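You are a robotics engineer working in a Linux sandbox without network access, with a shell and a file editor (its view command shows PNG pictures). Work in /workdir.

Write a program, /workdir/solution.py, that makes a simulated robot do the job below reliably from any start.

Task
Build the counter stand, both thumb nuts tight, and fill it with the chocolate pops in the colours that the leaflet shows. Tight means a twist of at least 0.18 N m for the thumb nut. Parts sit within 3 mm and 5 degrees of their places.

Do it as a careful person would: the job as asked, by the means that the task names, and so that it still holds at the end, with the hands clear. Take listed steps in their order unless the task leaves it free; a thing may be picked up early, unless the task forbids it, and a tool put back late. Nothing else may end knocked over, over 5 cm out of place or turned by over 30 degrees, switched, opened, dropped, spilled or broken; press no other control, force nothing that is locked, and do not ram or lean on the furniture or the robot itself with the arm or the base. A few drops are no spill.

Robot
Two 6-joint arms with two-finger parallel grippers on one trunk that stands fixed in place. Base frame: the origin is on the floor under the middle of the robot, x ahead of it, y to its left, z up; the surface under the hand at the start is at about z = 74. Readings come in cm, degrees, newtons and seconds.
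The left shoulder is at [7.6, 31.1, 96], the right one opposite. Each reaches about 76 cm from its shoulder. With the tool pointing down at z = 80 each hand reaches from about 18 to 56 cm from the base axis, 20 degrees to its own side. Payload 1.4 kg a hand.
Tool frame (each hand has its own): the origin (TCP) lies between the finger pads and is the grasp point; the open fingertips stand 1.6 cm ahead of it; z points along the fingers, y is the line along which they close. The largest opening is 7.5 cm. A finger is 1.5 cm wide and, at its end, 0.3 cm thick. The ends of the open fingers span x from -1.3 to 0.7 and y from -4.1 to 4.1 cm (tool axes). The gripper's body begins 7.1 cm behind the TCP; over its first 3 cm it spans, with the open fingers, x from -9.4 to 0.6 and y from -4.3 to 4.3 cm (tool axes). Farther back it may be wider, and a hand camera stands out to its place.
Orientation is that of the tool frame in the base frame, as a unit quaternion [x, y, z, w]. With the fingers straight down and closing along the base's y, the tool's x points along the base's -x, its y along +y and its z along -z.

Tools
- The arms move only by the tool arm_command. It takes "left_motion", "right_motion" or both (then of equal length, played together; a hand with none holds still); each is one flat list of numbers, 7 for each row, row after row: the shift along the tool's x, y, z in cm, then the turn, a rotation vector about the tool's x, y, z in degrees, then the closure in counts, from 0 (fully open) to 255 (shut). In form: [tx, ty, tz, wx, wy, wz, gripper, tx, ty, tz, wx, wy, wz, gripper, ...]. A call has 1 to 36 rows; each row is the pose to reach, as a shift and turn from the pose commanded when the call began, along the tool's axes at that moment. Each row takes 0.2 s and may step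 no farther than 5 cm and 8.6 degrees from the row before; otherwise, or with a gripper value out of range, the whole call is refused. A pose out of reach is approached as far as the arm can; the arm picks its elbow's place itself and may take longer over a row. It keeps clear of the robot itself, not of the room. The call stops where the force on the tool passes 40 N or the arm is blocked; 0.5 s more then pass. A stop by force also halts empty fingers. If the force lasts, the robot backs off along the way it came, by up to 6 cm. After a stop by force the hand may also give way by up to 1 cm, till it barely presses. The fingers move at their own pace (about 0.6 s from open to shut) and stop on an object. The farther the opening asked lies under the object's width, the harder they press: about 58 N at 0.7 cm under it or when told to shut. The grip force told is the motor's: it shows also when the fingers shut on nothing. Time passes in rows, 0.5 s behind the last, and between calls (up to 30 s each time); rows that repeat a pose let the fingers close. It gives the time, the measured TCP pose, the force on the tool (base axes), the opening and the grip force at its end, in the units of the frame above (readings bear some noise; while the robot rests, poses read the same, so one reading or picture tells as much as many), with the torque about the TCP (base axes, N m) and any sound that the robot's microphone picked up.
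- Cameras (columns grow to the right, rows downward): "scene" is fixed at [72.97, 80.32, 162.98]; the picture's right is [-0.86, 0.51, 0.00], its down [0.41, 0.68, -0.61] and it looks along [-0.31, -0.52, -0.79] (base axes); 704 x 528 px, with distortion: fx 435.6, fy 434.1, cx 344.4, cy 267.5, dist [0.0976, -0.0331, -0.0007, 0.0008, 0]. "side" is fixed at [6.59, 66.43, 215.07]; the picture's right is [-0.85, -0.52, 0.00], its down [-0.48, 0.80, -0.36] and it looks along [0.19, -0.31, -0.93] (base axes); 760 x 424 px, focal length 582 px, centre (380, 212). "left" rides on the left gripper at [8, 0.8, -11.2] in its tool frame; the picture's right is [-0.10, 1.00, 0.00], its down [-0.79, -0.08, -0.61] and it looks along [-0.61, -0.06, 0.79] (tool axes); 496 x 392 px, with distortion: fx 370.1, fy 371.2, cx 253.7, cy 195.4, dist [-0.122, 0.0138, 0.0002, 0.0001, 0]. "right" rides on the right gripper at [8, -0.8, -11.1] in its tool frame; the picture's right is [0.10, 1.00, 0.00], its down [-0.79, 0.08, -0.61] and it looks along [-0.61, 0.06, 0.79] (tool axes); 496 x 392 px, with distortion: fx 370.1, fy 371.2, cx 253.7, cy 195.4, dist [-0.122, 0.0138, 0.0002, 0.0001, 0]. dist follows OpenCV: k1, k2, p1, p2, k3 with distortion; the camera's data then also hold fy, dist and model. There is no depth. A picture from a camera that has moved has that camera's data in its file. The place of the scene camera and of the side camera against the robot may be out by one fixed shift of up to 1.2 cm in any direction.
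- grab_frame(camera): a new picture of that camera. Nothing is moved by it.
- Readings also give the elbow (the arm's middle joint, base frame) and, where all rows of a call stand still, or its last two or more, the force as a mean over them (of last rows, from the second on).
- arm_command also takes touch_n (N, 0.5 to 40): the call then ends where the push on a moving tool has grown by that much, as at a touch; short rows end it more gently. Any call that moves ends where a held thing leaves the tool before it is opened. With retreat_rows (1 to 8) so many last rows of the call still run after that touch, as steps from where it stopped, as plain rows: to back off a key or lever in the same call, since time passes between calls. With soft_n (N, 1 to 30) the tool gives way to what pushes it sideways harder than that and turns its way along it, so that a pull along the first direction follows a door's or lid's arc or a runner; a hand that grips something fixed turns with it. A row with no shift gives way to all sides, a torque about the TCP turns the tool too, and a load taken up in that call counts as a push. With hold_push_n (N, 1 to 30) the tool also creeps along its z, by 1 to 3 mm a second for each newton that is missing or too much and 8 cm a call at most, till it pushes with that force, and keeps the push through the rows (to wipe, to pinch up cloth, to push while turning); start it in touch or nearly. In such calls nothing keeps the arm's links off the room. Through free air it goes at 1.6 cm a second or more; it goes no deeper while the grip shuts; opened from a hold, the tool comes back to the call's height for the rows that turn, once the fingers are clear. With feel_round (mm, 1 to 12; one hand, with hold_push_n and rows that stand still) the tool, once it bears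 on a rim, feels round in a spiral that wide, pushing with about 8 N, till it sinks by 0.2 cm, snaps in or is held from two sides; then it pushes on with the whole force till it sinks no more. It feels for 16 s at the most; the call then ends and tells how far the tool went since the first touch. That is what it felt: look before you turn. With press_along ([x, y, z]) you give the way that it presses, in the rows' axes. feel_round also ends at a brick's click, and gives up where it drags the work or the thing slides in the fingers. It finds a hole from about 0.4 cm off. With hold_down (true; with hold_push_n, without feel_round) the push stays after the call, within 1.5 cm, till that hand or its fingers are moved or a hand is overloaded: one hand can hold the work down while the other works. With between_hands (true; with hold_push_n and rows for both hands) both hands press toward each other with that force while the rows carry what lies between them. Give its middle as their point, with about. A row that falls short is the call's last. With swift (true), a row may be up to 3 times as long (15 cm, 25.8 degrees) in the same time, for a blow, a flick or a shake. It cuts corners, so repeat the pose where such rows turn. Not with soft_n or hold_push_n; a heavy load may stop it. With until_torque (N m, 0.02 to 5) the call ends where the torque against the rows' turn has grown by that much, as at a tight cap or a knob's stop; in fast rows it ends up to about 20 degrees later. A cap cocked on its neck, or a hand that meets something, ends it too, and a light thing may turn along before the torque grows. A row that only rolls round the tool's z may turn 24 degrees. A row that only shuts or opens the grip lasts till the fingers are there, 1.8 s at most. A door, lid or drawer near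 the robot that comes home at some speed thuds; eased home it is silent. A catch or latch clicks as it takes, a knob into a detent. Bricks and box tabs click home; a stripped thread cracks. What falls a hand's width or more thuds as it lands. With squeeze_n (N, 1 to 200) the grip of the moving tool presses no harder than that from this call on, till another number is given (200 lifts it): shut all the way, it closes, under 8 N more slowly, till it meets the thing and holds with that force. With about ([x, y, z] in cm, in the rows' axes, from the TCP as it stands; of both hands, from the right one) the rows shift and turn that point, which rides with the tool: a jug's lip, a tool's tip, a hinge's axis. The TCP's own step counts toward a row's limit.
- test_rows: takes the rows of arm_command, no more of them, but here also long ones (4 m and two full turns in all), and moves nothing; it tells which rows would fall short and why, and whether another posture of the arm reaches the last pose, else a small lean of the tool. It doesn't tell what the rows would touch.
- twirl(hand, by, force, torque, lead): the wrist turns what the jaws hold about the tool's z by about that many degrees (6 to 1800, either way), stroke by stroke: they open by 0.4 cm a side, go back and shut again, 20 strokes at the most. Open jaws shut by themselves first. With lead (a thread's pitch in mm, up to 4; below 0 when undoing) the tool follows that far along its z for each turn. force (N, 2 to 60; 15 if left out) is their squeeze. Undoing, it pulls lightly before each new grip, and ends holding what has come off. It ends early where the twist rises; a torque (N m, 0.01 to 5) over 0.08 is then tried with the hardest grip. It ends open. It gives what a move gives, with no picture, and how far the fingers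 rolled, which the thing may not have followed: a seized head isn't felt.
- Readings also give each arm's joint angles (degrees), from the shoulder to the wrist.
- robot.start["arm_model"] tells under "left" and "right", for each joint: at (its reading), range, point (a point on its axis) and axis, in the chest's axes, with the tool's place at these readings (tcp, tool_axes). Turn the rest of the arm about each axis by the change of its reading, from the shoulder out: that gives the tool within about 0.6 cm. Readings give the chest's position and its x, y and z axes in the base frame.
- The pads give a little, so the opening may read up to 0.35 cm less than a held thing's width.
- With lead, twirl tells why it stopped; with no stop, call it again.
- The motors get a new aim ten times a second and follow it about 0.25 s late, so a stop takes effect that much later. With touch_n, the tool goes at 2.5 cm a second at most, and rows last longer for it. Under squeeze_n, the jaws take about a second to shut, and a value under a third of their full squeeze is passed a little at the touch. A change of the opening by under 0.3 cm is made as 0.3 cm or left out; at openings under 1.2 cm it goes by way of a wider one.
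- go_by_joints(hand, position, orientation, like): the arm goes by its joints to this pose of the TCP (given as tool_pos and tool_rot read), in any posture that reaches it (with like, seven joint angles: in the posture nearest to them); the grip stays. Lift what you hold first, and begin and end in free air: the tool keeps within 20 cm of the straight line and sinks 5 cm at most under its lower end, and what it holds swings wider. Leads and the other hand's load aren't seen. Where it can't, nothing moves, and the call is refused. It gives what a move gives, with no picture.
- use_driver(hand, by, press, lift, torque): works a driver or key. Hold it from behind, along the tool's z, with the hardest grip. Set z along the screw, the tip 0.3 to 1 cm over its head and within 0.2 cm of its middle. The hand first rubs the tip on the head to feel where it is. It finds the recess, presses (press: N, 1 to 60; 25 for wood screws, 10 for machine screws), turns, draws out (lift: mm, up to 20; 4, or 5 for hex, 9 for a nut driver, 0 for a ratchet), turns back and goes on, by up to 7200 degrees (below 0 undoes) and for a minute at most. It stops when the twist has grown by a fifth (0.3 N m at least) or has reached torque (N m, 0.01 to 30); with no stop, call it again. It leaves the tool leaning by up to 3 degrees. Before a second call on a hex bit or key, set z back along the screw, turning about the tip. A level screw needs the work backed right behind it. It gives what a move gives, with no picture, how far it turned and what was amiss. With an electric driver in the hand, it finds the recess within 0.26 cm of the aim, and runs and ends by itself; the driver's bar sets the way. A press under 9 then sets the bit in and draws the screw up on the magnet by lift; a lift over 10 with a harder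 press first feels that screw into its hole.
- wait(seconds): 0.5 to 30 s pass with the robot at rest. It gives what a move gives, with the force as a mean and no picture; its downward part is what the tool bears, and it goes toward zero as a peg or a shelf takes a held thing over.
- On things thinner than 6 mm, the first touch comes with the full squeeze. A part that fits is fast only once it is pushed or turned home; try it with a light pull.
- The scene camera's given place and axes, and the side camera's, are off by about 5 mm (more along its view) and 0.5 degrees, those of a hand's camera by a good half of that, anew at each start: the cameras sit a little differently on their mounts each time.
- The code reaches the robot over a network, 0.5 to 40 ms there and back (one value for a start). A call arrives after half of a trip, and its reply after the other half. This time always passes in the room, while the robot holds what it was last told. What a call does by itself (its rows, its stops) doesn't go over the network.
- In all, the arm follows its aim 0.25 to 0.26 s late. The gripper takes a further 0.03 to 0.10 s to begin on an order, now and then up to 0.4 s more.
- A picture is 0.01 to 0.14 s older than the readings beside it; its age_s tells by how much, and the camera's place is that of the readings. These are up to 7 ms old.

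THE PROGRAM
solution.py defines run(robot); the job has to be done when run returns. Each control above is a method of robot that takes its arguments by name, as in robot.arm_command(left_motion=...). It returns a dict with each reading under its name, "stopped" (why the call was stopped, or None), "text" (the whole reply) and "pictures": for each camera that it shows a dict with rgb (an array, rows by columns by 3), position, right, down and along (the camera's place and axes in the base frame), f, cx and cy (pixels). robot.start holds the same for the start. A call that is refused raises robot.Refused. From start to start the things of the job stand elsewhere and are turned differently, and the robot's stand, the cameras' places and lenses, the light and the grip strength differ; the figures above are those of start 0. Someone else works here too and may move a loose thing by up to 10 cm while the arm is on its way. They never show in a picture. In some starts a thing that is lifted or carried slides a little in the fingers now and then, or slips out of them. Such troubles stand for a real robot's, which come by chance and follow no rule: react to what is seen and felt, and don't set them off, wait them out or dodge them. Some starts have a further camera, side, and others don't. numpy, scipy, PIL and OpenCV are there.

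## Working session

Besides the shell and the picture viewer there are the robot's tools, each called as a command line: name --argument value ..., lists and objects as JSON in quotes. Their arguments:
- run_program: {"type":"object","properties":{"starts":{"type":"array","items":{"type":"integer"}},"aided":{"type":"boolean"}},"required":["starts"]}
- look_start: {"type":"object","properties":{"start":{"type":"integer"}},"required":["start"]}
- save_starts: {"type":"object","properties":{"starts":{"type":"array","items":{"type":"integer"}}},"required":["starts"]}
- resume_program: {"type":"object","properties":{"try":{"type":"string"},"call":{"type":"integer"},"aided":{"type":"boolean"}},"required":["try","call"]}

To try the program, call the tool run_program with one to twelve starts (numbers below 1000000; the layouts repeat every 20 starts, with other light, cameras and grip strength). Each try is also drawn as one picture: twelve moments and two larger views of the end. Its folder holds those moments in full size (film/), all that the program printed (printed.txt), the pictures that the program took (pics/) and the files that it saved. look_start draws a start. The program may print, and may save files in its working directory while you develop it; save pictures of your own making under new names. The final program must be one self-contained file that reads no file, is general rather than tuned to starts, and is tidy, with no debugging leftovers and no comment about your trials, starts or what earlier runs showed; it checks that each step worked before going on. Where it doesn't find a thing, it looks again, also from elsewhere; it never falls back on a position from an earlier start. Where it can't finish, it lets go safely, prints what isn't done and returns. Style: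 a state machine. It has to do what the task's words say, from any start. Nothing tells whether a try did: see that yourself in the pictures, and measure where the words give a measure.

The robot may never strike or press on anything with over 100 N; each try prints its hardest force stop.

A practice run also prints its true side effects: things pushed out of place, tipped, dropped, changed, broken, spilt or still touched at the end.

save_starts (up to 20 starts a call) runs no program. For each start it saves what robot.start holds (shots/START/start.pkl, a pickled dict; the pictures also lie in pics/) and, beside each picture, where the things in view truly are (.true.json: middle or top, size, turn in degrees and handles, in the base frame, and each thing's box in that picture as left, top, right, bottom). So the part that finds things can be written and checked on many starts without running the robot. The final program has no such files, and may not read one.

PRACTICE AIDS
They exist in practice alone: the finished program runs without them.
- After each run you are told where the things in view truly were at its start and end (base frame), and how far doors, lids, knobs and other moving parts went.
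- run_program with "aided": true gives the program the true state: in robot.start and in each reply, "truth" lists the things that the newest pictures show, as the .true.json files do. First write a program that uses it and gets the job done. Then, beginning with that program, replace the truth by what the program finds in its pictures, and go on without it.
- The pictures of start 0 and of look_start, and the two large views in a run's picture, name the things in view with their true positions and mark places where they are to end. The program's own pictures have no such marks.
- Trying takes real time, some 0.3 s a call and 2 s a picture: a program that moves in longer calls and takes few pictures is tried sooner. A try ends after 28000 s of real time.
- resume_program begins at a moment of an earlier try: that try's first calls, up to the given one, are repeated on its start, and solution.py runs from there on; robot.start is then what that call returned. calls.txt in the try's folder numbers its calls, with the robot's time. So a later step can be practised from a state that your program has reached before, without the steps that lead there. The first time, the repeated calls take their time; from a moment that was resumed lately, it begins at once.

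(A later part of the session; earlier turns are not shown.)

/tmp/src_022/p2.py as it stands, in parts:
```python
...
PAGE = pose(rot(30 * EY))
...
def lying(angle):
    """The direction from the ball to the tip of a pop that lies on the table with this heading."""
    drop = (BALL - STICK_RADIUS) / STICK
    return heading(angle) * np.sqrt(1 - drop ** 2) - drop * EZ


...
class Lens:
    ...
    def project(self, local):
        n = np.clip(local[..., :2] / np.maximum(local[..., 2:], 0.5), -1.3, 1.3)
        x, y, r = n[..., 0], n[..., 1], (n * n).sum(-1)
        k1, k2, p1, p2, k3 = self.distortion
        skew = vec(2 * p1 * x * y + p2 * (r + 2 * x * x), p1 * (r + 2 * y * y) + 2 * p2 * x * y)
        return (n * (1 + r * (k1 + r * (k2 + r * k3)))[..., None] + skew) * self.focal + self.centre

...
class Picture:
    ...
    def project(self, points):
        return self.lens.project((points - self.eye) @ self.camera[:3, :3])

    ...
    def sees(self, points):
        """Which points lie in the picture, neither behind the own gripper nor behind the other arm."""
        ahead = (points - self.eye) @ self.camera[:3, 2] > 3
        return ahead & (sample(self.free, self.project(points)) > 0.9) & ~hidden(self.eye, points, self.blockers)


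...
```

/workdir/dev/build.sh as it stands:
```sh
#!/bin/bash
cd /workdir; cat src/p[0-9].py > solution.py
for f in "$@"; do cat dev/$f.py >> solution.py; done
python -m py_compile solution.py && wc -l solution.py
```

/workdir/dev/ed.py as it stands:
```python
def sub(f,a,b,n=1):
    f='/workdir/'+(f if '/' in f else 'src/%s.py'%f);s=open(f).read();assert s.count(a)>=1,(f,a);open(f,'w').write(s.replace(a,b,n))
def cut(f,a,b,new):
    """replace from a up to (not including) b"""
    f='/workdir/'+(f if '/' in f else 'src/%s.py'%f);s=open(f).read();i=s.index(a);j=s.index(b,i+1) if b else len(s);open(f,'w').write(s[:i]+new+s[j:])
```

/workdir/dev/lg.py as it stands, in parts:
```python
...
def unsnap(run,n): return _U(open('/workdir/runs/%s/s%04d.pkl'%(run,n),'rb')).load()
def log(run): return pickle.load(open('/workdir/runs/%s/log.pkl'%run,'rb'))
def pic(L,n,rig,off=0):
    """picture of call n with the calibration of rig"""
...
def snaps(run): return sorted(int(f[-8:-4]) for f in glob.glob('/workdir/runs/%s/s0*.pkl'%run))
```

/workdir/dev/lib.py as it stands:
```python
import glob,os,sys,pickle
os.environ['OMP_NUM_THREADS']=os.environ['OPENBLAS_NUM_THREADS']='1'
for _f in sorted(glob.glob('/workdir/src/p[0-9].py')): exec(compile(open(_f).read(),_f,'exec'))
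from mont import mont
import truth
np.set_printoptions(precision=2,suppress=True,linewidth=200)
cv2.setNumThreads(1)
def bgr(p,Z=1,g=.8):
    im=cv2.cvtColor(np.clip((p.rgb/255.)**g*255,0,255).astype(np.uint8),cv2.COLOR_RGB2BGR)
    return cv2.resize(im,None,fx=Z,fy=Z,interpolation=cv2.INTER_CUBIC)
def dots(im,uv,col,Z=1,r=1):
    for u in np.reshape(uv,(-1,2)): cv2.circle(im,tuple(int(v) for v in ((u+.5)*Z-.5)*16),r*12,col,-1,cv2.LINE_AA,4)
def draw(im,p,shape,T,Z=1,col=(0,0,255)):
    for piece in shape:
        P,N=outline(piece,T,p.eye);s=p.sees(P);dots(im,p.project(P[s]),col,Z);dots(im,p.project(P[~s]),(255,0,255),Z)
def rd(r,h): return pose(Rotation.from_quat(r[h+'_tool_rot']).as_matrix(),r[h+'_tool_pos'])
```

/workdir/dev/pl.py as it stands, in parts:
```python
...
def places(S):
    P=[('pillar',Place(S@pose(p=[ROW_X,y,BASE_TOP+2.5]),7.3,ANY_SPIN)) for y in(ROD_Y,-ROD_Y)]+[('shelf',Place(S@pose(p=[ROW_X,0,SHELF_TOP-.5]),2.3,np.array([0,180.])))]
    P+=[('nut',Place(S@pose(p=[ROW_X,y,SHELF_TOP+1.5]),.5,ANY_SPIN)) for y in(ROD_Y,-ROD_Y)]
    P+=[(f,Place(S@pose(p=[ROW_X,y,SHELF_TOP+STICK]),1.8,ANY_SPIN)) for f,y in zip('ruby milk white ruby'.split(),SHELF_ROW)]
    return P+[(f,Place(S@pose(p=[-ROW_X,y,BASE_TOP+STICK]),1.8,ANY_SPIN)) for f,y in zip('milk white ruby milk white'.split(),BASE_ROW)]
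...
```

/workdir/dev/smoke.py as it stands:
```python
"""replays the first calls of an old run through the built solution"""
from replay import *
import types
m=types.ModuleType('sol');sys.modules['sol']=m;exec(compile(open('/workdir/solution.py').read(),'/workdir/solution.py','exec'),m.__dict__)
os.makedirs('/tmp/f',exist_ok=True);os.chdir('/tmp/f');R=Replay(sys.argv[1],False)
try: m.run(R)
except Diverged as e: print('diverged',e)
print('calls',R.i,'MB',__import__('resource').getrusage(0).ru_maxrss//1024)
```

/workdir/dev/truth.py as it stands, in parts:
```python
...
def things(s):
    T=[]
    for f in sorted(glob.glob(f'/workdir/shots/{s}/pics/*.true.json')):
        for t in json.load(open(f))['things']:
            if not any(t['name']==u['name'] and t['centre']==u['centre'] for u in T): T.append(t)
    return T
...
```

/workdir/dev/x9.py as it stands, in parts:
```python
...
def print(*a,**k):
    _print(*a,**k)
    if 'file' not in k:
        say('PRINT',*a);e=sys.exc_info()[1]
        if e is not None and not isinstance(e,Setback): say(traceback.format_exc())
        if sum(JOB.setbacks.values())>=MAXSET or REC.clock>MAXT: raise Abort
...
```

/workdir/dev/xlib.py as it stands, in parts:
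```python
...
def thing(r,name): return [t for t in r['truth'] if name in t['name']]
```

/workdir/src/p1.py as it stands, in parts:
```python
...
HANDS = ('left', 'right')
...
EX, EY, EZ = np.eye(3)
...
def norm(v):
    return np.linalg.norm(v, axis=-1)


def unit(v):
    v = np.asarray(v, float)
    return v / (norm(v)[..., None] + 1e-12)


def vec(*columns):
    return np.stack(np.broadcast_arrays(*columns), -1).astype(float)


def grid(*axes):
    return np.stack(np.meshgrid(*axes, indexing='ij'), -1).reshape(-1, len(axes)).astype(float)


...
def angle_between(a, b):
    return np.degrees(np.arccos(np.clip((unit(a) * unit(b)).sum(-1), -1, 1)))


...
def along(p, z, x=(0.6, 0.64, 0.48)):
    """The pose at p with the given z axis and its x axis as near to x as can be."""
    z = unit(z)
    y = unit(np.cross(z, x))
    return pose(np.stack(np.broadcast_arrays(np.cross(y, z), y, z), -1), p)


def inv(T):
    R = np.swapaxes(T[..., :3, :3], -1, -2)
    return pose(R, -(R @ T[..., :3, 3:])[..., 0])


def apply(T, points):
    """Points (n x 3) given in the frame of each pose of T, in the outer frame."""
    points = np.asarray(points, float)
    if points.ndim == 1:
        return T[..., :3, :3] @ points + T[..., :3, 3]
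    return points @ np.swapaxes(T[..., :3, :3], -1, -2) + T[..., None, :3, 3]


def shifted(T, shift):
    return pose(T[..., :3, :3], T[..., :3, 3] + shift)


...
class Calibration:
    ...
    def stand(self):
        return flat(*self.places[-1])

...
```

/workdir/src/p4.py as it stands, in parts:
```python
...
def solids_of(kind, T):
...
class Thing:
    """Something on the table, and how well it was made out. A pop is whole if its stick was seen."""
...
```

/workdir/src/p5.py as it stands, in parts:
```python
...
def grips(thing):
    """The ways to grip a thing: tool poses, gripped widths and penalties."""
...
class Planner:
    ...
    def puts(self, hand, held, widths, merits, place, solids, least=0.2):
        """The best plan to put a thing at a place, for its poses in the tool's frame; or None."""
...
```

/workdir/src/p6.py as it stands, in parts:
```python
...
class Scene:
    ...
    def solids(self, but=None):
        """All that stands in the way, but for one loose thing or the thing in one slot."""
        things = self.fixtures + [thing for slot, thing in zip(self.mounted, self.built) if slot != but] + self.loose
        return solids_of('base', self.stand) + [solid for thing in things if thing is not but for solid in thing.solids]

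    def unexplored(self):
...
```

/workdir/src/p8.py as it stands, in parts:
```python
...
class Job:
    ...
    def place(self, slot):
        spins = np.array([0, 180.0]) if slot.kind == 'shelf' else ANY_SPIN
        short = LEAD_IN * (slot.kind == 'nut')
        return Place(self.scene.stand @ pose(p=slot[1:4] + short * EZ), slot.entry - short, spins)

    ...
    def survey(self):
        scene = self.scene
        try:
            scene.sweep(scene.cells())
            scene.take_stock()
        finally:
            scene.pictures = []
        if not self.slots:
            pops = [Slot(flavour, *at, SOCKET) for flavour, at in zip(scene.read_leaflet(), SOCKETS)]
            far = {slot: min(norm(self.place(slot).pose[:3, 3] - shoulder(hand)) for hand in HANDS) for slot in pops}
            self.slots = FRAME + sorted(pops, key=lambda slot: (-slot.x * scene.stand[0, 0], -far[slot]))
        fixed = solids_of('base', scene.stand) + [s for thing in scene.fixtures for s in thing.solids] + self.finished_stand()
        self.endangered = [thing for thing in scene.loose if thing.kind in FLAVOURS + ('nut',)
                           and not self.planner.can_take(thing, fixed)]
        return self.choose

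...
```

View /workdir/v/a.png

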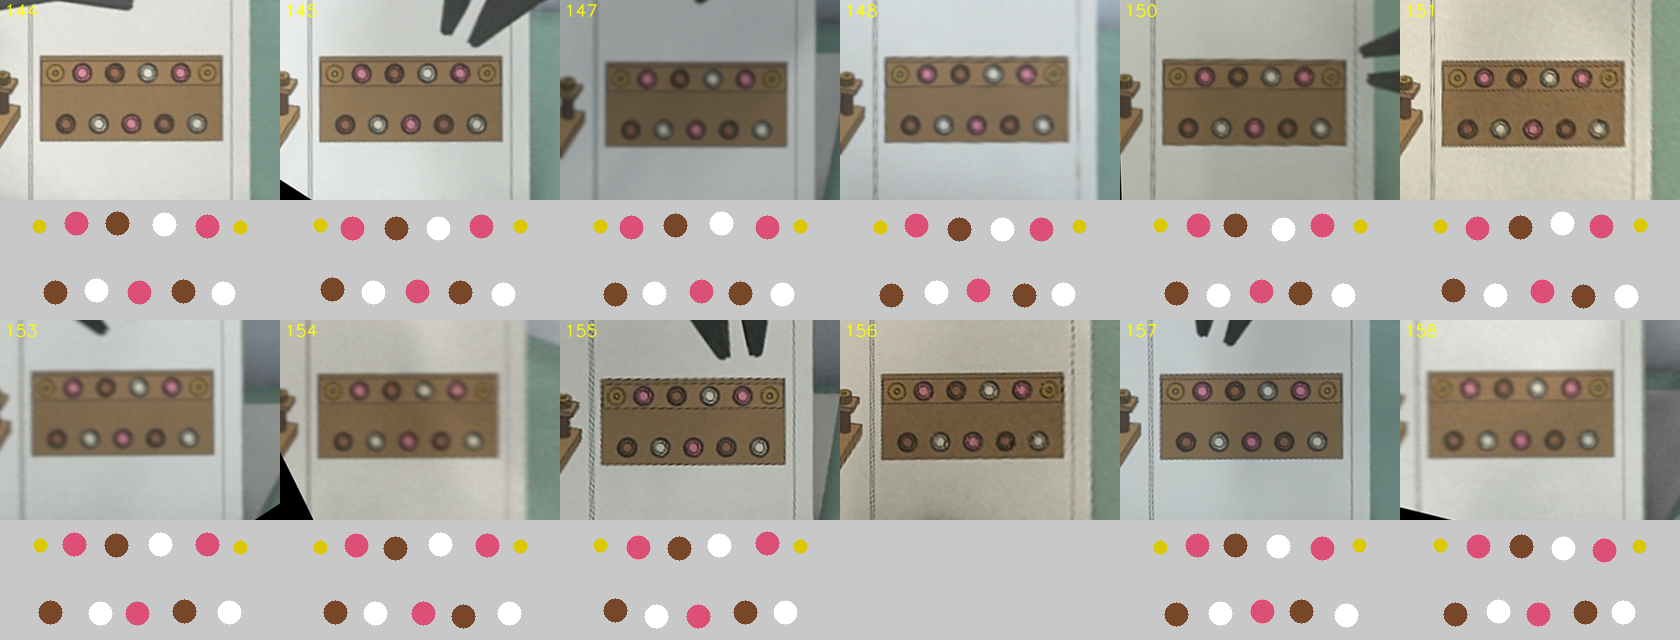

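```bash
cd /workdir/dev; cat > tmp.py <<'E'
from lg import *
best=[]
for run in ('022_start144','022_start157','022_start155','022_start145'):
    L=log(run);s=snaps(run)[1];j=unsnap(run,s);T=j.scene.leaflet@PAGE
    u,v=np.meshgrid(np.linspace(21,-21,1400),np.linspace(26,0,866));P=apply(T,vec(0,u.ravel(),v.ravel()))
    for n in range(10,s):
        if L[n][0]=='grab_frame':
            p=pic(L,n,j.rig);G=apply(T,grid([0],np.linspace(0,20,6),np.linspace(1,13,4)));sc=p.sees(G).mean()*100-norm(G.mean(0)-p.eye)+30*(unit(p.eye-G.mean(0))@-T[:3,0])
            best.append((sc,run,n,p,P))
best.sort(key=lambda b:-b[0]);sc,run,n,p,P=best[0];print(run,n)
uv=p.project(P).reshape(866,1400,2).astype(np.float32);cv2.imwrite('/workdir/v/a.png',cv2.remap(bgr(p),uv[...,0],uv[...,1],cv2.INTER_CUBIC)[150:])
E
python tmp.py
```

```text
022_start157 60
```

View /workdir/v/a.png

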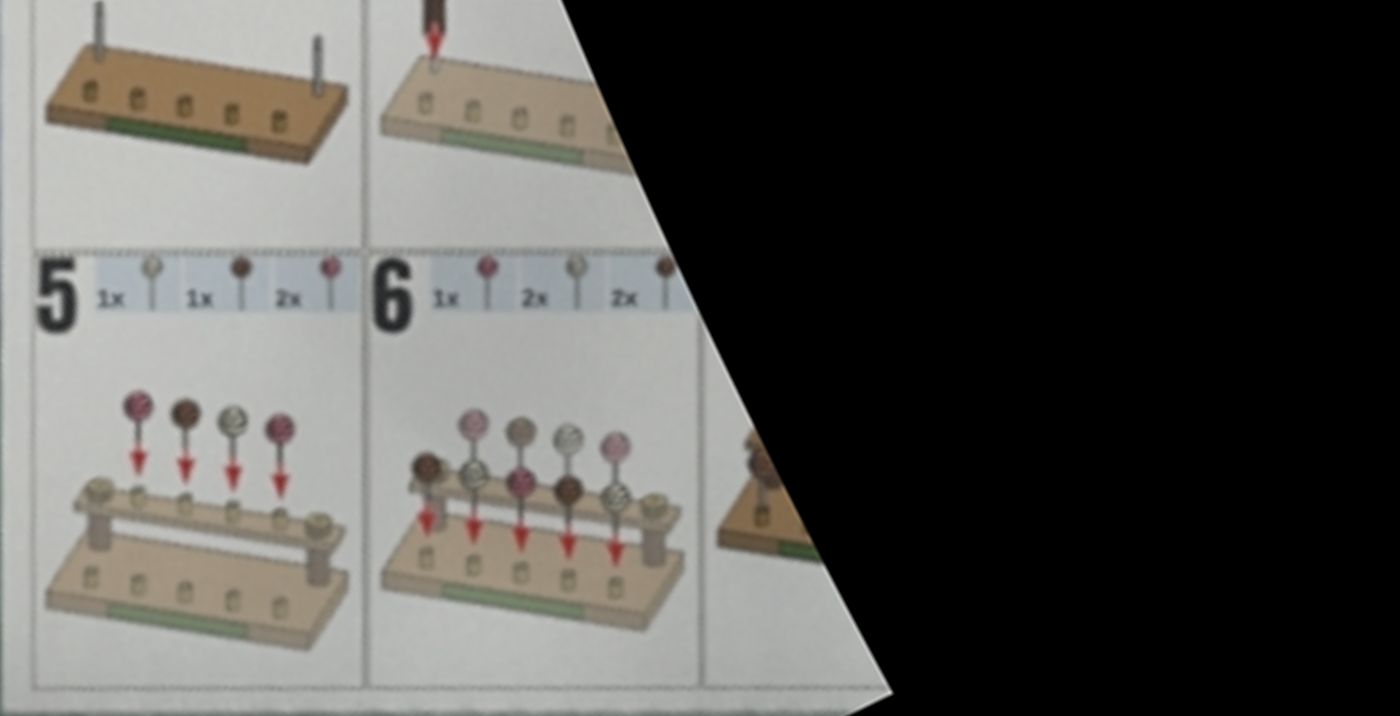

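```bash
cd /workdir/dev; cat > tmp.py <<'E'
from lg import *
run='022_start151';L=log(run);s=snaps(run)[1];j=unsnap(run,s);j.rig.reply=L[s-1][2];P=j.planner;sc=j.scene
print(sc.stand[:3,3],sc.leaflet[:3,3]);c=sc.calibration;p0=c.places[-1].copy();L0=sc.leaflet.copy()
# all ball grips, in the pop's frame
T=along([50,20,75.5],-lying(0));tools,w,pen=grips(Thing('milk',T));held=inv(tools)@T;print(len(held))
for dx,y in ((0,32),(5,25),(10,15),(14,10),(14,0)):
    c.places[-1]=np.array([p0[0]+dx,y,p0[2]]);leaf=solids_of('leaflet',shifted(L0,[dx,y-32,0]));out=[]
    for slot in j.slots[5:]:
        if slot.x>0: continue
        sol=solids_of('base',sc.stand)+leaf+[s for o in j.slots if o!=slot for s in solids_of(o.kind,j.place(o).pose)]
        pl=[P.puts(h,held,w,-pen,j.place(slot),sol) for h in HANDS];pl=max(filter(None,pl),key=lambda p:p.merit,default=None)
        out.append(pl and (pl.hand[0],int(pl.merit),float(pl.width),int(angle_between((pl.target@inv(pl.grip))[:3,2],-EZ))))
    print(c.places[-1],out)
E
python tmp.py; cat > tmp.py <<'E'
from lg import *
for k in range(20):
    T=truth.things(k);b=[t for t in T if t['name']=='stand base'][0];print(k,b['centre'][:2],b['yaw'],end=' | ')
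E
python tmp.py
```

```text
[38.   32.17 74.  ] [62.22 26.12 74.36]
2711
[ 38.    32.   179.84] [('l', 22, 3.0, 17), ('l', 22, 3.0, 15), ('l', 22, 3.0, 17), ('l', 22, 3.0, 17), ('l', 22, 3.0, 17)]
[ 43.    25.   179.84] [('l', 22, 3.0, 17), ('l', 22, 3.0, 17), ('l', 22, 3.0, 17), ('l', 22, 3.0, 17), ('l', 22, 3.0, 17)]
[ 48.    15.   179.84] [('l', 22, 3.0, 17), ('l', 22, 3.0, 24), ('l', 22, 3.0, 17), ('l', 22, 3.0, 24), ('l', 22, 3.0, 17)]
[ 52.    10.   179.84] [('l', 22, 3.0, 17), ('l', 21, 3.0, 31), ('l', 22, 3.0, 17), ('l', 21, 3.0, 27), ('l', 22, 3.0, 17)]
[ 52.     0.   179.84] [('l', 22, 3.0, 24), ('r', 21, 3.0, 27), ('l', 21, 3.0, 27), ('r', 21, 3.0, 30), ('l', 21, 3.0, 30)]
0 [44.3, 21.6] -89.0 | 1 [48.9, 12.3] -87.0 | 2 [50.8, 20.6] -90.0 | 3 [42.5, 28.5] -91.0 | 4 [44.0, 10.0] -90.0 | 5 [44.0, 40.0] -90.0 | 6 [48.0, 29.3] -90.0 | 7 [43.7, 7.7] -88.0 | 8 [50.0, 16.2] -97.0 | 9 [55.0, 13.2] -92.0 | 10 [50.3, 7.6] -89.0 | 11 [37.8, 32.0] 90.0 | 12 [49.8, 29.9] -80.0 | 13 [44.0, 30.0] -90.0 | 14 [49.0, 25.0] -90.0 | 15 [44.0, 10.0] -90.0 | 16 [37.7, 32.5] -89.0 | 17 [48.7, 13.5] -91.0 | 18 [43.8, 16.5] -89.0 | 19 [44.0, 10.0] -90.0 | 
```

```bash
cd /workdir/dev; cat > tmp.py <<'E'
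from ed import *
sub('p8',"key=lambda slot: (-slot.x * scene.stand[0, 0], -far[slot]))","key=lambda slot: (-slot.z, -far[slot]))")
sub('p6','''        return solids_of('base', self.stand) + [solid for thing in things if thing is not but for solid in thing.solids]
''','''        base = solids_of('base', self.stand) if self.calibration.places else []
        return base + [solid for thing in things if thing is not but for solid in thing.solids]
''')
E
python tmp.py; ./build.sh dbg x9; (python dry.py 11 > /tmp/a.txt 2>&1 & python smoke.py 018_start125 > /tmp/b.txt 2>&1; wait); tail -3 /tmp/a.txt /tmp/b.txt | cut -c1-200; grep -c "relay" /tmp/dry11/dbg.txt
```

```text
2630 solution.py
3
tail: option used in invalid context -- 3
```

```bash
cat /tmp/a.txt | cut -c1-200; tail -n 3 /tmp/b.txt | cut -c1-200
```

```text
The stand is built and filled.
11 robot s 933 cpu 73
diverged call 38 differs
calls 38 MB 171
```

run_program --starts '[176,171,177,178,160,161,162,163,166,169,172,179]' --aided true

```text
start 176: the program ran to its end; ended at 1946 s after 1158 calls; force stops 0; side effects: none; picture: runs/024_start176/film.png
truly, at the start (base frame, cm): stand base middle [37.7, 32.5, 78.7], turned -89.0 degrees; stand shelf middle [21.7, 42.4, 76.0], turned 88.0 degrees; wooden pillar middle [55.0, 42.2, 76.5], turned 10.0 degrees; wooden pillar middle [54.6, 32.5, 76.5], turned 88.0 degrees; milk chocolate pop middle [23.2, 61.7, 74.9], turned -149.0 degrees; white chocolate pop middle [62.4, 17.0, 74.9], turned 130.0 degrees; ruby chocolate pop middle [46.6, -11.1, 74.9], turned -3.0 degrees; milk chocolate pop middle [50.7, 50.7, 74.9], turned 135.0 degrees; white chocolate pop middle [36.8, 79.5, 74.9], turned -38.0 degrees; ruby chocolate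 pop middle [28.6, -10.0, 74.9], turned 110.0 degrees; milk chocolate pop middle [33.5, 57.8, 74.9], turned 58.0 degrees; white chocolate pop middle [40.7, 54.6, 74.9], turned -149.0 degrees; ruby chocolate pop middle [58.6, -0.5, 74.9], turned 48.0 degrees; thumb nut middle [57.8, 67.4, 74.8], turned -45.0 degrees; thumb nut middle [23.2, 11.3, 74.8], turned 44.0 degrees; drying block middle [36.5, 2.5, 75.3], turned -90.0 degrees
truly, at the end (base frame, cm): stand base middle [37.6, 32.4, 78.7], turned -89.0 degrees; stand shelf middle [41.8, 32.4, 82.6], turned -90.0 degrees; wooden pillar middle [41.9, 19.9, 78.7], turned -20.0 degrees; wooden pillar middle [41.7, 45.0, 78.7], turned 95.0 degrees; milk chocolate pop middle [33.6, 43.1, 80.6], turned 71.0 degrees; white chocolate pop middle [33.2, 38.1, 80.7], turned 144.0 degrees; ruby chocolate pop middle [41.7, 24.0, 86.6], turned 86.0 degrees; milk chocolate pop middle [33.4, 26.8, 80.7], turned 47.0 degrees; white chocolate pop middle [41.7, 29.3, 86.6], turned 14.0 degrees; ruby chocolate pop middle [41.4, 40.8, 86.6], turned 176.0 degrees; milk chocolate pop middle [41.3, 35.1, 86.6], turned 2.0 degrees; white chocolate pop middle [33.5, 21.8, 80.7], turned 155.0 degrees; ruby chocolate pop middle [33.6, 32.7, 80.6], turned 117.0 degrees; thumb nut middle [41.9, 20.0, 83.0], turned -172.0 degrees; thumb nut middle [41.6, 45.0, 83.0], turned -176.0 degrees; shelf rest middle [26.0, 35.0, 74.6], turned -90.0 degrees
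pick: the nut is not where it was
pick: no free way for the left arm
The stand is built and filled.

start 171: the program ran to its end; ended at 1856 s after 1103 calls; force stops 0; side effects: none; picture: runs/024_start171/film.png
truly, at the start (base frame, cm): stand base middle [37.8, 32.0, 78.7], turned 90.0 degrees; stand shelf middle [25.6, 36.5, 76.6], turned -89.0 degrees; wooden pillar middle [54.4, 49.3, 76.5], turned 22.0 degrees; wooden pillar middle [53.3, -8.0, 76.5], turned 9.0 degrees; milk chocolate pop middle [68.9, 56.9, 74.9], turned -149.0 degrees; white chocolate pop middle [20.9, 13.5, 74.7], turned 92.0 degrees; ruby chocolate pop middle [52.1, 22.0, 74.9], turned 69.0 degrees; milk chocolate pop middle [54.8, 37.3, 74.9], turned -54.0 degrees; white chocolate pop middle [57.5, 72.5, 74.9], turned -173.0 degrees; ruby chocolate pop middle [40.8, -4.5, 74.9], turned -88.0 degrees; milk chocolate pop middle [23.8, 58.7, 74.9], turned 50.0 degrees; white chocolate pop middle [46.5, 78.0, 74.9], turned -135.0 degrees; ruby chocolate pop middle [53.5, 8.5, 74.9], turned -107.0 degrees; thumb nut middle [66.1, 67.6, 74.8], turned 139.0 degrees; thumb nut middle [24.2, -9.9, 74.8], turned -50.0 degrees; shelf rest middle [25.6, 36.5, 74.6], turned -89.0 degrees
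truly, at the end (base frame, cm): stand base middle [38.1, 31.9, 78.7], turned 90.0 degrees; stand shelf middle [33.9, 31.9, 82.6], turned -90.0 degrees; wooden pillar middle [33.8, 19.4, 78.7], turned -69.0 degrees; wooden pillar middle [33.9, 44.5, 78.7], turned 139.0 degrees; milk chocolate pop middle [42.0, 37.5, 80.6], turned 25.0 degrees; white chocolate pop middle [33.9, 34.9, 86.6], turned 141.0 degrees; ruby chocolate pop middle [34.0, 23.4, 86.6], turned 31.0 degrees; milk chocolate pop middle [42.3, 21.0, 80.7], turned 165.0 degrees; white chocolate pop middle [42.3, 26.4, 80.7], turned 1.0 degrees; ruby chocolate pop middle [34.3, 40.0, 86.6], turned 43.0 degrees; milk chocolate pop middle [34.2, 28.9, 86.6], turned 25.0 degrees; white chocolate pop middle [42.6, 42.7, 80.7], turned 86.0 degrees; ruby chocolate pop middle [42.3, 31.8, 80.7], turned 0.0 degrees; thumb nut middle [33.9, 44.4, 83.0], turned 171.0 degrees; thumb nut middle [33.9, 19.4, 83.0], turned -28.0 degrees; shelf rest middle [25.6, 36.5, 74.6], turned -89.0 degrees
pick: the milk lies otherwise than planned for
The stand is built and filled.

start 177: the program ran to its end; ended at 2180 s after 1356 calls; force stops 0; side effects: none; picture: runs/024_start177/film.png
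truly, at the start (base frame, cm): stand base middle [48.7, 13.5, 78.7], turned -91.0 degrees; stand shelf middle [36.4, 13.3, 76.6], turned -88.0 degrees; wooden pillar middle [49.1, 32.3, 76.5], turned -18.0 degrees; wooden pillar middle [47.4, -34.2, 76.5], turned 33.0 degrees; milk chocolate pop middle [57.9, 34.9, 74.9], turned -25.0 degrees; white chocolate pop middle [42.9, -23.7, 76.5], turned -10.0 degrees; ruby chocolate pop middle [61.9, 2.9, 74.9], turned -70.0 degrees; milk chocolate pop middle [77.8, 37.1, 74.9], turned -42.0 degrees; white chocolate pop middle [67.2, 40.4, 74.9], turned 161.0 degrees; ruby chocolate pop middle [57.7, -32.0, 74.9], turned 134.0 degrees; milk chocolate pop middle [52.2, 61.3, 74.9], turned -118.0 degrees; white chocolate pop middle [37.6, 39.4, 74.9], turned -111.0 degrees; ruby chocolate pop middle [46.7, -24.7, 74.9], turned 69.0 degrees; thumb nut middle [37.0, 32.0, 74.8], turned 119.0 degrees; thumb nut middle [40.0, -5.7, 74.8], turned -99.0 degrees; drying block middle [46.5, -17.5, 75.3], turned -90.0 degrees
truly, at the end (base frame, cm): stand base middle [48.7, 13.6, 78.7], turned -92.0 degrees; stand shelf middle [53.0, 13.5, 82.6], turned -92.0 degrees; wooden pillar middle [53.4, 25.8, 78.7], turned -23.0 degrees; wooden pillar middle [52.5, 1.0, 78.7], turned 30.0 degrees; milk chocolate pop middle [44.7, 24.6, 80.7], turned 13.0 degrees; white chocolate pop middle [53.0, 11.1, 86.6], turned 90.0 degrees; ruby chocolate pop middle [52.9, 5.1, 86.6], turned 57.0 degrees; milk chocolate pop middle [44.3, 8.0, 80.7], turned -146.0 degrees; white chocolate pop middle [44.9, 18.8, 80.6], turned -4.0 degrees; ruby chocolate pop middle [44.2, 13.5, 80.6], turned 111.0 degrees; milk chocolate pop middle [53.3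, 16.5, 86.6], turned 155.0 degrees; white chocolate pop middle [44.6, 2.9, 80.6], turned 3.0 degrees; ruby chocolate pop middle [53.6, 21.3, 86.6], turned 101.0 degrees; thumb nut middle [52.5, 0.9, 83.0], turned 9.0 degrees; thumb nut middle [53.4, 25.9, 83.0], turned -79.0 degrees; drying block middle [48.1, 47.7, 75.3], turned -89.0 degrees
The stand is built and filled.

start 178: the program ran to its end; ended at 1654 s after 1046 calls; force stops 0; side effects: none; picture: runs/024_start178/film.png
truly, at the start (base frame, cm): stand base middle [43.8, 16.5, 78.7], turned -89.0 degrees; stand shelf middle [30.6, 16.1, 76.6], turned -90.0 degrees; wooden pillar middle [55.1, 24.5, 76.5], turned 5.0 degrees; wooden pillar middle [34.9, -31.5, 76.5], turned 142.0 degrees; milk chocolate pop middle [58.0, 35.7, 74.9], turned 45.0 degrees; white chocolate pop middle [62.2, -2.0, 74.9], turned -54.0 degrees; ruby chocolate pop middle [31.7, -5.1, 74.9], turned -128.0 degrees; milk chocolate pop middle [32.1, 38.6, 74.9], turned -119.0 degrees; white chocolate pop middle [63.9, 43.7, 74.9], turned -177.0 degrees; ruby chocolate pop middle [53.7, -28.3, 74.9], turned 134.0 degrees; milk chocolate pop middle [32.0, 55.5, 74.9], turned 106.0 degrees; white chocolate pop middle [43.1, 58.8, 74.9], turned 134.0 degrees; ruby chocolate pop middle [46.5, -5.0, 74.9], turned -5.0 degrees; thumb nut middle [45.6, 36.8, 74.8], turned -130.0 degrees; thumb nut middle [48.5, -3.5, 74.8], turned 94.0 degrees; drying block middle [41.5, -17.5, 75.3], turned -90.0 degrees
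truly, at the end (base frame, cm): stand base middle [44.0, 16.8, 78.7], turned -91.0 degrees; stand shelf middle [48.2, 16.8, 82.6], turned -91.0 degrees; wooden pillar middle [48.4, 29.3, 78.7], turned 15.0 degrees; wooden pillar middle [48.1, 4.3, 78.7], turned -109.0 degrees; milk chocolate pop middle [39.7, 27.7, 80.7], turned 20.0 degrees; white chocolate pop middle [47.9, 13.9, 86.6], turned -18.0 degrees; ruby chocolate pop middle [48.1, 24.6, 86.6], turned 2.0 degrees; milk chocolate pop middle [39.6, 11.1, 80.6], turned 13.0 degrees; white chocolate pop middle [39.9, 6.3, 80.6], turned 149.0 degrees; ruby chocolate pop middle [39.6, 16.7, 80.7], turned 94.0 degrees; milk chocolate pop middle [48.0, 19.2, 86.6], turned 25.0 degrees; white chocolate pop middle [39.6, 22.5, 80.6], turned 24.0 degrees; ruby chocolate pop middle [48.1, 8.3, 86.6], turned 28.0 degrees; thumb nut middle [48.4, 29.2, 83.0], turned -162.0 degrees; thumb nut middle [48.1, 4.2, 83.0], turned 61.0 degrees; drying block middle [41.5, 47.5, 75.3], turned -90.0 degrees
The stand is built and filled.

start 160: the program ran to its end; ended at 1582 s after 982 calls; force stops 0; side effects: none; picture: runs/024_start160/film.png
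truly, at the start (base frame, cm): stand base middle [44.3, 21.6, 78.7], turned -89.0 degrees; stand shelf middle [31.0, 20.0, 76.6], turned -90.0 degrees; wooden pillar middle [40.0, 44.7, 76.5], turned -98.0 degrees; wooden pillar middle [49.5, 1.6, 76.5], turned 83.0 degrees; milk chocolate pop middle [26.1, 38.2, 74.9], turned 176.0 degrees; white chocolate pop middle [57.2, 2.5, 74.9], turned -149.0 degrees; ruby chocolate pop middle [27.7, -1.5, 74.9], turned 34.0 degrees; milk chocolate pop middle [44.9, 68.0, 74.9], turned 52.0 degrees; white chocolate pop middle [32.0, 63.6, 74.9], turned 128.0 degrees; ruby chocolate pop middle [41.8, -21.9, 77.2], turned 38.0 degrees; milk chocolate pop middle [26.6, 47.0, 74.9], turned -122.0 degrees; white chocolate pop middle [54.8, 48.4, 74.9], turned 152.0 degrees; ruby chocolate pop middle [48.0, -23.7, 74.9], turned -79.0 degrees; thumb nut middle [63.6, 51.2, 74.8], turned -52.0 degrees; thumb nut middle [44.0, 0.0, 74.8], turned 163.0 degrees; drying block middle [38.7, -16.8, 75.3], turned -95.0 degrees
truly, at the end (base frame, cm): stand base middle [44.1, 21.5, 78.7], turned -89.0 degrees; stand shelf middle [48.3, 21.7, 82.6], turned -89.0 degrees; wooden pillar middle [48.1, 34.1, 78.7], turned -111.0 degrees; wooden pillar middle [48.7, 9.1, 78.7], turned 81.0 degrees; milk chocolate pop middle [40.3, 15.8, 80.6], turned 38.0 degrees; white chocolate pop middle [48.3, 18.6, 86.6], turned -10.0 degrees; ruby chocolate pop middle [47.7, 29.7, 86.6], turned 49.0 degrees; milk chocolate pop middle [39.8, 32.1, 80.7], turned 17.0 degrees; white chocolate pop middle [39.9, 10.9, 80.6], turned 100.0 degrees; ruby chocolate pop middle [48.8, 13.6, 86.6], turned -148.0 degrees; milk chocolate pop middle [48.5, 24.6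, 86.6], turned 109.0 degrees; white chocolate pop middle [39.5, 26.7, 80.6], turned 39.0 degrees; ruby chocolate pop middle [39.6, 21.5, 80.6], turned 170.0 degrees; thumb nut middle [48.6, 9.1, 83.0], turned -141.0 degrees; thumb nut middle [48.1, 34.1, 83.0], turned -174.0 degrees; drying block middle [41.5, 52.5, 75.3], turned -90.0 degrees
The stand is built and filled.

start 161: the program ran to its end; ended at 1688 s after 1062 calls; force stops 0; side effects: none; picture: runs/024_start161/film.png
truly, at the start (base frame, cm): stand base middle [48.9, 12.3, 78.7], turned -87.0 degrees; stand shelf middle [34.6, 11.4, 76.6], turned -92.0 degrees; wooden pillar middle [63.1, 26.2, 76.5], turned 59.0 degrees; wooden pillar middle [43.1, -32.2, 76.5], turned 123.0 degrees; milk chocolate pop middle [31.3, 43.5, 74.9], turned -176.0 degrees; white chocolate pop middle [56.8, -11.0, 74.9], turned 146.0 degrees; ruby chocolate pop middle [33.7, -29.8, 74.9], turned -129.0 degrees; milk chocolate pop middle [58.7, 54.9, 74.9], turned -31.0 degrees; white chocolate pop middle [34.9, 31.8, 74.9], turned -109.0 degrees; ruby chocolate pop middle [35.8, -12.4, 74.9], turned 76.0 degrees; milk chocolate pop middle [61.1, 35.0, 74.9], turned -80.0 degrees; white chocolate pop middle [63.3, 13.1, 74.9], turned -41.0 degrees; ruby chocolate pop middle [63.3, -1.4, 74.9], turned -70.0 degrees; thumb nut middle [41.1, 54.9, 74.8], turned -143.0 degrees; thumb nut middle [45.4, -9.3, 74.8], turned 123.0 degrees; drying block middle [46.5, 42.5, 75.3], turned -90.0 degrees
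truly, at the end (base frame, cm): stand base middle [49.0, 12.2, 78.7], turned -87.0 degrees; stand shelf middle [53.2, 12.4, 82.6], turned -87.0 degrees; wooden pillar middle [52.6, 24.9, 78.7], turned 54.0 degrees; wooden pillar middle [53.9, 0.0, 78.7], turned 104.0 degrees; milk chocolate pop middle [53.2, 14.8, 86.6], turned 70.0 degrees; white chocolate pop middle [45.5, 0.8, 80.6], turned -155.0 degrees; ruby chocolate pop middle [53.7, 4.0, 86.6], turned -5.0 degrees; milk chocolate pop middle [44.3, 22.5, 80.7], turned 2.0 degrees; white chocolate pop middle [53.1, 9.4, 86.6], turned -20.0 degrees; ruby chocolate pop middle [53.1, 20.3, 86.6], turned 107.0 degrees; milk chocolate pop middle [45.5, 6.7, 80.6], turned 121.0 degrees; white chocolate pop middle [44.6, 17.2, 80.7], turned -1.0 degrees; ruby chocolate pop middle [45.1, 11.7, 80.6], turned 82.0 degrees; thumb nut middle [53.9, 0.0, 83.0], turned -176.0 degrees; thumb nut middle [52.6, 24.9, 83.0], turned 148.0 degrees; drying block middle [46.5, 42.5, 75.3], turned -90.0 degrees
The stand is built and filled.

start 162: the program ran to its end; ended at 2150 s after 1337 calls; force stops 0; side effects: none; picture: runs/024_start162/film.png
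truly, at the start (base frame, cm): stand base middle [50.8, 20.6, 78.7], turned -90.0 degrees; stand shelf middle [34.4, 15.0, 76.6], turned -92.0 degrees; wooden pillar middle [61.3, 7.0, 76.5], turned -102.0 degrees; wooden pillar middle [51.3, -22.5, 76.5], turned -75.0 degrees; milk chocolate pop middle [64.5, 28.7, 75.4], turned -63.0 degrees; white chocolate pop middle [36.7, -5.0, 74.9], turned 118.0 degrees; ruby chocolate pop middle [36.5, -26.0, 74.9], turned -94.0 degrees; milk chocolate pop middle [62.0, 40.9, 74.9], turned -99.0 degrees; white chocolate pop middle [32.4, 45.4, 74.9], turned 72.0 degrees; ruby chocolate pop middle [53.2, -5.0, 75.0], turned 42.0 degrees; milk chocolate pop middle [56.7, 47.3, 74.9], turned -101.0 degrees; white chocolate pop middle [48.5, 42.1, 74.9], turned -85.0 degrees; ruby chocolate pop middle [32.7, -19.2, 74.9], turned -137.0 degrees; thumb nut middle [75.4, 45.5, 74.8], turned 127.0 degrees; thumb nut middle [57.3, -3.6, 74.8], turned 40.0 degrees; drying block middle [46.5, -12.5, 75.3], turned -90.0 degrees
truly, at the end (base frame, cm): stand base middle [51.1, 20.5, 78.7], turned -91.0 degrees; stand shelf middle [55.3, 20.3, 82.6], turned -91.0 degrees; wooden pillar middle [55.5, 32.9, 78.7], turned -83.0 degrees; wooden pillar middle [55.1, 8.0, 78.7], turned -17.0 degrees; milk chocolate pop middle [55.6, 22.8, 86.6], turned 9.0 degrees; white chocolate pop middle [46.9, 10.0, 80.7], turned 136.0 degrees; ruby chocolate pop middle [55.4, 28.0, 86.6], turned 2.0 degrees; milk chocolate pop middle [46.9, 14.9, 80.7], turned -3.0 degrees; white chocolate pop middle [47.1, 25.7, 80.7], turned 25.0 degrees; ruby chocolate pop middle [47.1, 20.2, 80.6], turned 25.0 degrees; milk chocolate pop middle [46.8, 31.5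, 80.7], turned -96.0 degrees; white chocolate pop middle [55.0, 17.4, 86.6], turned -4.0 degrees; ruby chocolate pop middle [55.2, 11.9, 86.6], turned -1.0 degrees; thumb nut middle [55.5, 32.9, 83.0], turned 126.0 degrees; thumb nut middle [55.1, 7.9, 83.0], turned 14.0 degrees; drying block middle [47.3, 55.4, 75.3], turned -84.0 degrees
set_down: the ruby cannot be set down from this grip
pick: no free way for the left arm
pick: the fingers were held up on their way to the ruby
The stand is built and filled.

start 163: the program ran to its end; ended at 1685 s after 1015 calls; force stops 0; side effects: pop milk is still touched; picture: runs/024_start163/film.png
truly, at the start (base frame, cm): stand base middle [42.5, 28.5, 78.7], turned -91.0 degrees; stand shelf middle [27.7, 27.9, 76.6], turned 90.0 degrees; wooden pillar middle [59.8, 46.5, 76.5], turned -28.0 degrees; wooden pillar middle [36.2, -20.0, 76.5], turned -98.0 degrees; milk chocolate pop middle [37.3, 49.6, 74.9], turned 52.0 degrees; white chocolate pop middle [31.5, 6.7, 74.9], turned -90.0 degrees; ruby chocolate pop middle [47.7, -14.8, 74.9], turned -96.0 degrees; milk chocolate pop middle [56.8, 35.4, 74.9], turned 76.0 degrees; white chocolate pop middle [33.0, 78.0, 74.9], turned -144.0 degrees; ruby chocolate pop middle [62.8, 6.2, 74.9], turned -84.0 degrees; milk chocolate pop middle [45.9, 76.6, 74.9], turned -72.0 degrees; white chocolate pop middle [59.3, 57.5, 74.9], turned 94.0 degrees; ruby chocolate pop middle [55.3, 25.4, 74.9], turned -160.0 degrees; thumb nut middle [56.4, 70.7, 74.8], turned 176.0 degrees; thumb nut middle [40.2, 9.4, 74.8], turned 96.0 degrees; drying block middle [43.5, -4.7, 75.3], turned -86.0 degrees
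truly, at the end (base frame, cm): stand base middle [42.7, 28.6, 78.7], turned -91.0 degrees; stand shelf middle [46.9, 28.6, 82.6], turned -91.0 degrees; wooden pillar middle [47.1, 41.0, 78.7], turned -9.0 degrees; wooden pillar middle [46.8, 16.1, 78.7], turned -64.0 degrees; milk chocolate pop middle [38.8, 39.5, 80.7], turned 24.0 degrees; white chocolate pop middle [46.5, 25.9, 86.6], turned 43.0 degrees; ruby chocolate pop middle [47.7, -14.8, 74.9], turned -96.0 degrees; milk chocolate pop middle [19.8, 47.5, 106.4], turned 170.0 degrees; white chocolate pop middle [38.2, 18.2, 80.6], turned 166.0 degrees; ruby chocolate pop middle [46.6, 20.3, 86.6], turned -3.0 degrees; milk chocolate pop middle [46.7, 31.1, 86.6], turned 4.0 degrees; white chocolate pop middle [59.3, 57.5, 74.9], turned 94.0 degrees; ruby chocolate pop middle [47.2, 36.6, 86.7], turned 28.0 degrees; thumb nut middle [46.8, 16.0, 83.0], turned 136.0 degrees; thumb nut middle [47.1, 41.0, 83.0], turned 117.0 degrees; shelf rest middle [29.6, 27.6, 74.6], turned -85.0 degrees
put: the pillar did not go in
set_down: the milk cannot be set down from this grip
set_down: the milk cannot be set down from this grip
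set_down: the milk cannot be set down from this grip
set_down: the milk cannot be set down from this grip
set_down: the milk cannot be set down from this grip
set_down: the milk cannot be set down from this grip
set_down: the milk cannot be set down from this grip
set_down: the milk cannot be set down from this grip
set_down: the milk cannot be set down from this grip

start 166: the program ran to its end; ended at 2232 s after 1310 calls; force stops 0; side effects: none; picture: runs/024_start166/film.png
truly, at the start (base frame, cm): stand base middle [48.0, 29.3, 78.7], turned -90.0 degrees; stand shelf middle [34.9, 26.0, 76.6], turned -84.0 degrees; wooden pillar middle [58.9, 37.8, 76.5], turned 8.0 degrees; wooden pillar middle [45.6, -23.9, 76.5], turned -63.0 degrees; milk chocolate pop middle [59.7, 30.8, 74.9], turned 15.0 degrees; white chocolate pop middle [63.7, 1.2, 74.9], turned 7.0 degrees; ruby chocolate pop middle [62.5, 14.9, 74.9], turned -58.0 degrees; milk chocolate pop middle [40.8, 47.9, 76.2], turned -150.0 degrees; white chocolate pop middle [46.0, 73.3, 74.9], turned 9.0 degrees; ruby chocolate pop middle [38.6, -1.1, 74.9], turned -101.0 degrees; milk chocolate pop middle [72.4, 54.3, 74.9], turned 9.0 degrees; white chocolate pop middle [66.5, 53.9, 74.9], turned -140.0 degrees; ruby chocolate pop middle [48.3, -15.7, 74.9], turned -88.0 degrees; thumb nut middle [29.4, 48.7, 74.8], turned 9.0 degrees; thumb nut middle [47.5, 7.1, 74.8], turned -116.0 degrees; drying block middle [46.5, -7.5, 75.3], turned -90.0 degrees
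truly, at the end (base frame, cm): stand base middle [47.7, 29.2, 78.7], turned -90.0 degrees; stand shelf middle [51.8, 29.2, 82.6], turned 90.0 degrees; wooden pillar middle [52.0, 41.7, 78.7], turned 2.0 degrees; wooden pillar middle [51.9, 16.7, 78.7], turned -75.0 degrees; milk chocolate pop middle [51.6, 32.1, 86.6], turned 100.0 degrees; white chocolate pop middle [43.5, 18.1, 80.6], turned 71.0 degrees; ruby chocolate pop middle [51.8, 21.5, 86.6], turned 159.0 degrees; milk chocolate pop middle [43.4, 39.7, 80.7], turned -117.0 degrees; white chocolate pop middle [51.9, 26.1, 86.6], turned 58.0 degrees; ruby chocolate pop middle [43.5, 28.9, 80.7], turned 16.0 degrees; milk chocolate pop middle [43.5, 23.6, 80.7], turned -41.0 degrees; white chocolate pop middle [43.6, 34.3, 80.7], turned 72.0 degrees; ruby chocolate pop middle [52.3, 37.2, 86.6], turned 39.0 degrees; thumb nut middle [51.9, 41.7, 83.0], turned 28.0 degrees; thumb nut middle [51.8, 16.7, 83.0], turned -155.0 degrees; drying block middle [46.5, 57.5, 75.3], turned -90.0 degrees
pick: stopped in row 6 (left hand): the held thing left the tool
pick: the milk lies otherwise than planned for
choose: no milk can be taken
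choose: no milk can be taken
put: stopped in row 7 (left hand): the held thing left the tool
The stand is built and filled.

start 169: the program ran to its end; ended at 1882 s after 1202 calls; force stops 0; side effects: none; picture: runs/024_start169/film.png
truly, at the start (base frame, cm): stand base middle [55.0, 13.2, 78.7], turned -92.0 degrees; stand shelf middle [42.9, 14.8, 76.6], turned -88.0 degrees; wooden pillar middle [69.6, 25.0, 76.5], turned -121.0 degrees; wooden pillar middle [48.8, -30.2, 76.5], turned -160.0 degrees; milk chocolate pop middle [73.8, 49.1, 74.9], turned -167.0 degrees; white chocolate pop middle [70.3, -9.7, 74.9], turned -137.0 degrees; ruby chocolate pop middle [40.5, -31.9, 74.9], turned -179.0 degrees; milk chocolate pop middle [54.7, 34.8, 74.9], turned -65.0 degrees; white chocolate pop middle [58.9, 62.0, 74.9], turned 16.0 degrees; ruby chocolate pop middle [68.5, 12.3, 74.9], turned 85.0 degrees; milk chocolate pop middle [44.3, 37.9, 74.9], turned -157.0 degrees; white chocolate pop middle [51.7, 50.1, 79.1], turned -35.0 degrees; ruby chocolate pop middle [36.5, -4.4, 74.9], turned -8.0 degrees; thumb nut middle [37.7, 34.1, 74.8], turned -36.0 degrees; thumb nut middle [48.9, -8.0, 74.8], turned -141.0 degrees; drying block middle [51.5, -17.5, 75.3], turned -90.0 degrees
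truly, at the end (base frame, cm): stand base middle [54.9, 13.4, 78.7], turned -92.0 degrees; stand shelf middle [59.1, 13.3, 82.6], turned -92.0 degrees; wooden pillar middle [59.5, 25.8, 78.7], turned -94.0 degrees; wooden pillar middle [58.7, 0.8, 78.7], turned -91.0 degrees; milk chocolate pop middle [51.2, 24.0, 80.7], turned -159.0 degrees; white chocolate pop middle [50.6, 19.2, 80.6], turned -164.0 degrees; ruby chocolate pop middle [59.5, 21.7, 86.6], turned 149.0 degrees; milk chocolate pop middle [59.1, 15.6, 86.6], turned 3.0 degrees; white chocolate pop middle [50.1, 2.5, 80.6], turned -4.0 degrees; ruby chocolate pop middle [58.6, 4.9, 86.6], turned 101.0 degrees; milk chocolate pop middle [50.4, 7.8, 80.6], turned 9.0 degrees; white chocolate pop middle [59.4, 10.6, 86.6], turned -99.0 degrees; ruby chocolate pop middle [50.5, 13.2, 80.6], turned 71.0 degrees; thumb nut middle [58.7, 0.8, 83.0], turned -160.0 degrees; thumb nut middle [59.5, 25.8, 83.0], turned -123.0 degrees; drying block middle [51.5, 47.5, 75.3], turned -90.0 degrees
The stand is built and filled.

start 172: the program ran to its end; ended at 2071 s after 1275 calls; force stops 0; side effects: none; picture: runs/024_start172/film.png
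truly, at the start (base frame, cm): stand base middle [49.8, 29.9, 78.7], turned -80.0 degrees; stand shelf middle [31.0, 33.7, 76.6], turned -90.0 degrees; wooden pillar middle [50.2, 50.0, 76.5], turned -143.0 degrees; wooden pillar middle [58.1, 3.6, 76.5], turned 178.0 degrees; milk chocolate pop middle [46.3, 56.5, 74.9], turned 80.0 degrees; white chocolate pop middle [25.7, -5.3, 74.9], turned 178.0 degrees; ruby chocolate pop middle [51.4, -15.0, 74.9], turned 69.0 degrees; milk chocolate pop middle [60.0, 70.3, 74.9], turned 44.0 degrees; white chocolate pop middle [40.6, 76.7, 74.9], turned 138.0 degrees; ruby chocolate pop middle [48.3, 7.7, 74.9], turned 76.0 degrees; milk chocolate pop middle [58.2, 56.2, 74.9], turned -137.0 degrees; white chocolate pop middle [39.2, 49.8, 74.9], turned 99.0 degrees; ruby chocolate pop middle [40.2, -18.2, 74.9], turned 1.0 degrees; thumb nut middle [36.8, 43.4, 74.8], turned -41.0 degrees; thumb nut middle [39.7, 9.9, 74.8], turned -173.0 degrees; shelf rest middle [30.3, 28.8, 74.6], turned -82.0 degrees
truly, at the end (base frame, cm): stand base middle [49.7, 29.9, 78.7], turned -80.0 degrees; stand shelf middle [53.9, 30.5, 82.6], turned -80.0 degrees; wooden pillar middle [51.7, 42.9, 78.7], turned -150.0 degrees; wooden pillar middle [56.0, 18.3, 78.7], turned -162.0 degrees; milk chocolate pop middle [46.3, 23.6, 80.6], turned -3.0 degrees; white chocolate pop middle [54.1, 27.6, 86.6], turned 6.0 degrees; ruby chocolate pop middle [45.6, 28.8, 80.6], turned 120.0 degrees; milk chocolate pop middle [43.9, 39.5, 80.6], turned 26.0 degrees; white chocolate pop middle [44.6, 34.2, 80.7], turned 3.0 degrees; ruby chocolate pop middle [52.6, 38.1, 86.6], turned 50.0 degrees; milk chocolate pop middle [53.8, 33.2, 86.6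], turned 41.0 degrees; white chocolate pop middle [47.6, 18.8, 80.6], turned 115.0 degrees; ruby chocolate pop middle [55.1, 22.2, 86.6], turned 145.0 degrees; thumb nut middle [56.0, 18.3, 83.0], turned -89.0 degrees; thumb nut middle [51.8, 42.9, 83.0], turned -83.0 degrees; shelf rest middle [30.3, 28.8, 74.6], turned -82.0 degrees
pick: the fingers were held up on their way to the white
pick: the fingers were held up on their way to the milk
The stand is built and filled.

start 179: the program ran to its end; ended at 1630 s after 1023 calls; force stops 0; side effects: none; picture: runs/024_start179/film.png
truly, at the start (base frame, cm): stand base middle [44.0, 10.0, 78.7], turned -90.0 degrees; stand shelf middle [30.9, 14.6, 76.6], turned -96.0 degrees; wooden pillar middle [59.1, 18.2, 76.5], turned 6.0 degrees; wooden pillar middle [57.1, 7.3, 76.5], turned -27.0 degrees; milk chocolate pop middle [46.0, 56.7, 74.9], turned 79.0 degrees; white chocolate pop middle [26.8, -21.3, 74.9], turned -8.0 degrees; ruby chocolate pop middle [59.7, -3.6, 74.9], turned -168.0 degrees; milk chocolate pop middle [48.2, 35.8, 76.2], turned 17.0 degrees; white chocolate pop middle [31.1, 53.0, 74.9], turned 169.0 degrees; ruby chocolate pop middle [30.8, -11.3, 74.9], turned -56.0 degrees; milk chocolate pop middle [40.5, 54.8, 74.9], turned -67.0 degrees; white chocolate pop middle [64.5, 36.3, 74.9], turned -171.0 degrees; ruby chocolate pop middle [52.3, -9.0, 75.2], turned 27.0 degrees; thumb nut middle [57.4, 28.5, 74.8], turned 55.0 degrees; thumb nut middle [38.5, -11.3, 74.8], turned 164.0 degrees; drying block middle [41.5, -22.5, 75.3], turned -90.0 degrees
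truly, at the end (base frame, cm): stand base middle [44.3, 10.1, 78.7], turned -91.0 degrees; stand shelf middle [48.5, 9.9, 82.6], turned -91.0 degrees; wooden pillar middle [48.7, 22.5, 78.7], turned 8.0 degrees; wooden pillar middle [48.3, -2.5, 78.7], turned -49.0 degrees; milk chocolate pop middle [40.5, 20.9, 80.7], turned 4.0 degrees; white chocolate pop middle [39.9, -1.0, 80.6], turned -161.0 degrees; ruby chocolate pop middle [48.7, 2.1, 86.6], turned 126.0 degrees; milk chocolate pop middle [39.6, 4.8, 80.6], turned 138.0 degrees; white chocolate pop middle [48.7, 6.9, 86.6], turned 58.0 degrees; ruby chocolate pop middle [40.3, 10.4, 80.7], turned 104.0 degrees; milk chocolate pop middle [48.3, 12.4, 86.6], turned -12.0 degrees; white chocolate pop middle [40.0, 15.2, 80.6], turned -167.0 degrees; ruby chocolate pop middle [48.9, 17.8, 86.6], turned 78.0 degrees; thumb nut middle [48.3, -2.5, 83.0], turned -3.0 degrees; thumb nut middle [48.7, 22.5, 83.0], turned -174.0 degrees
pick: the white lies otherwise than planned for
pick: the white lies otherwise than planned for
The stand is built and filled.
```

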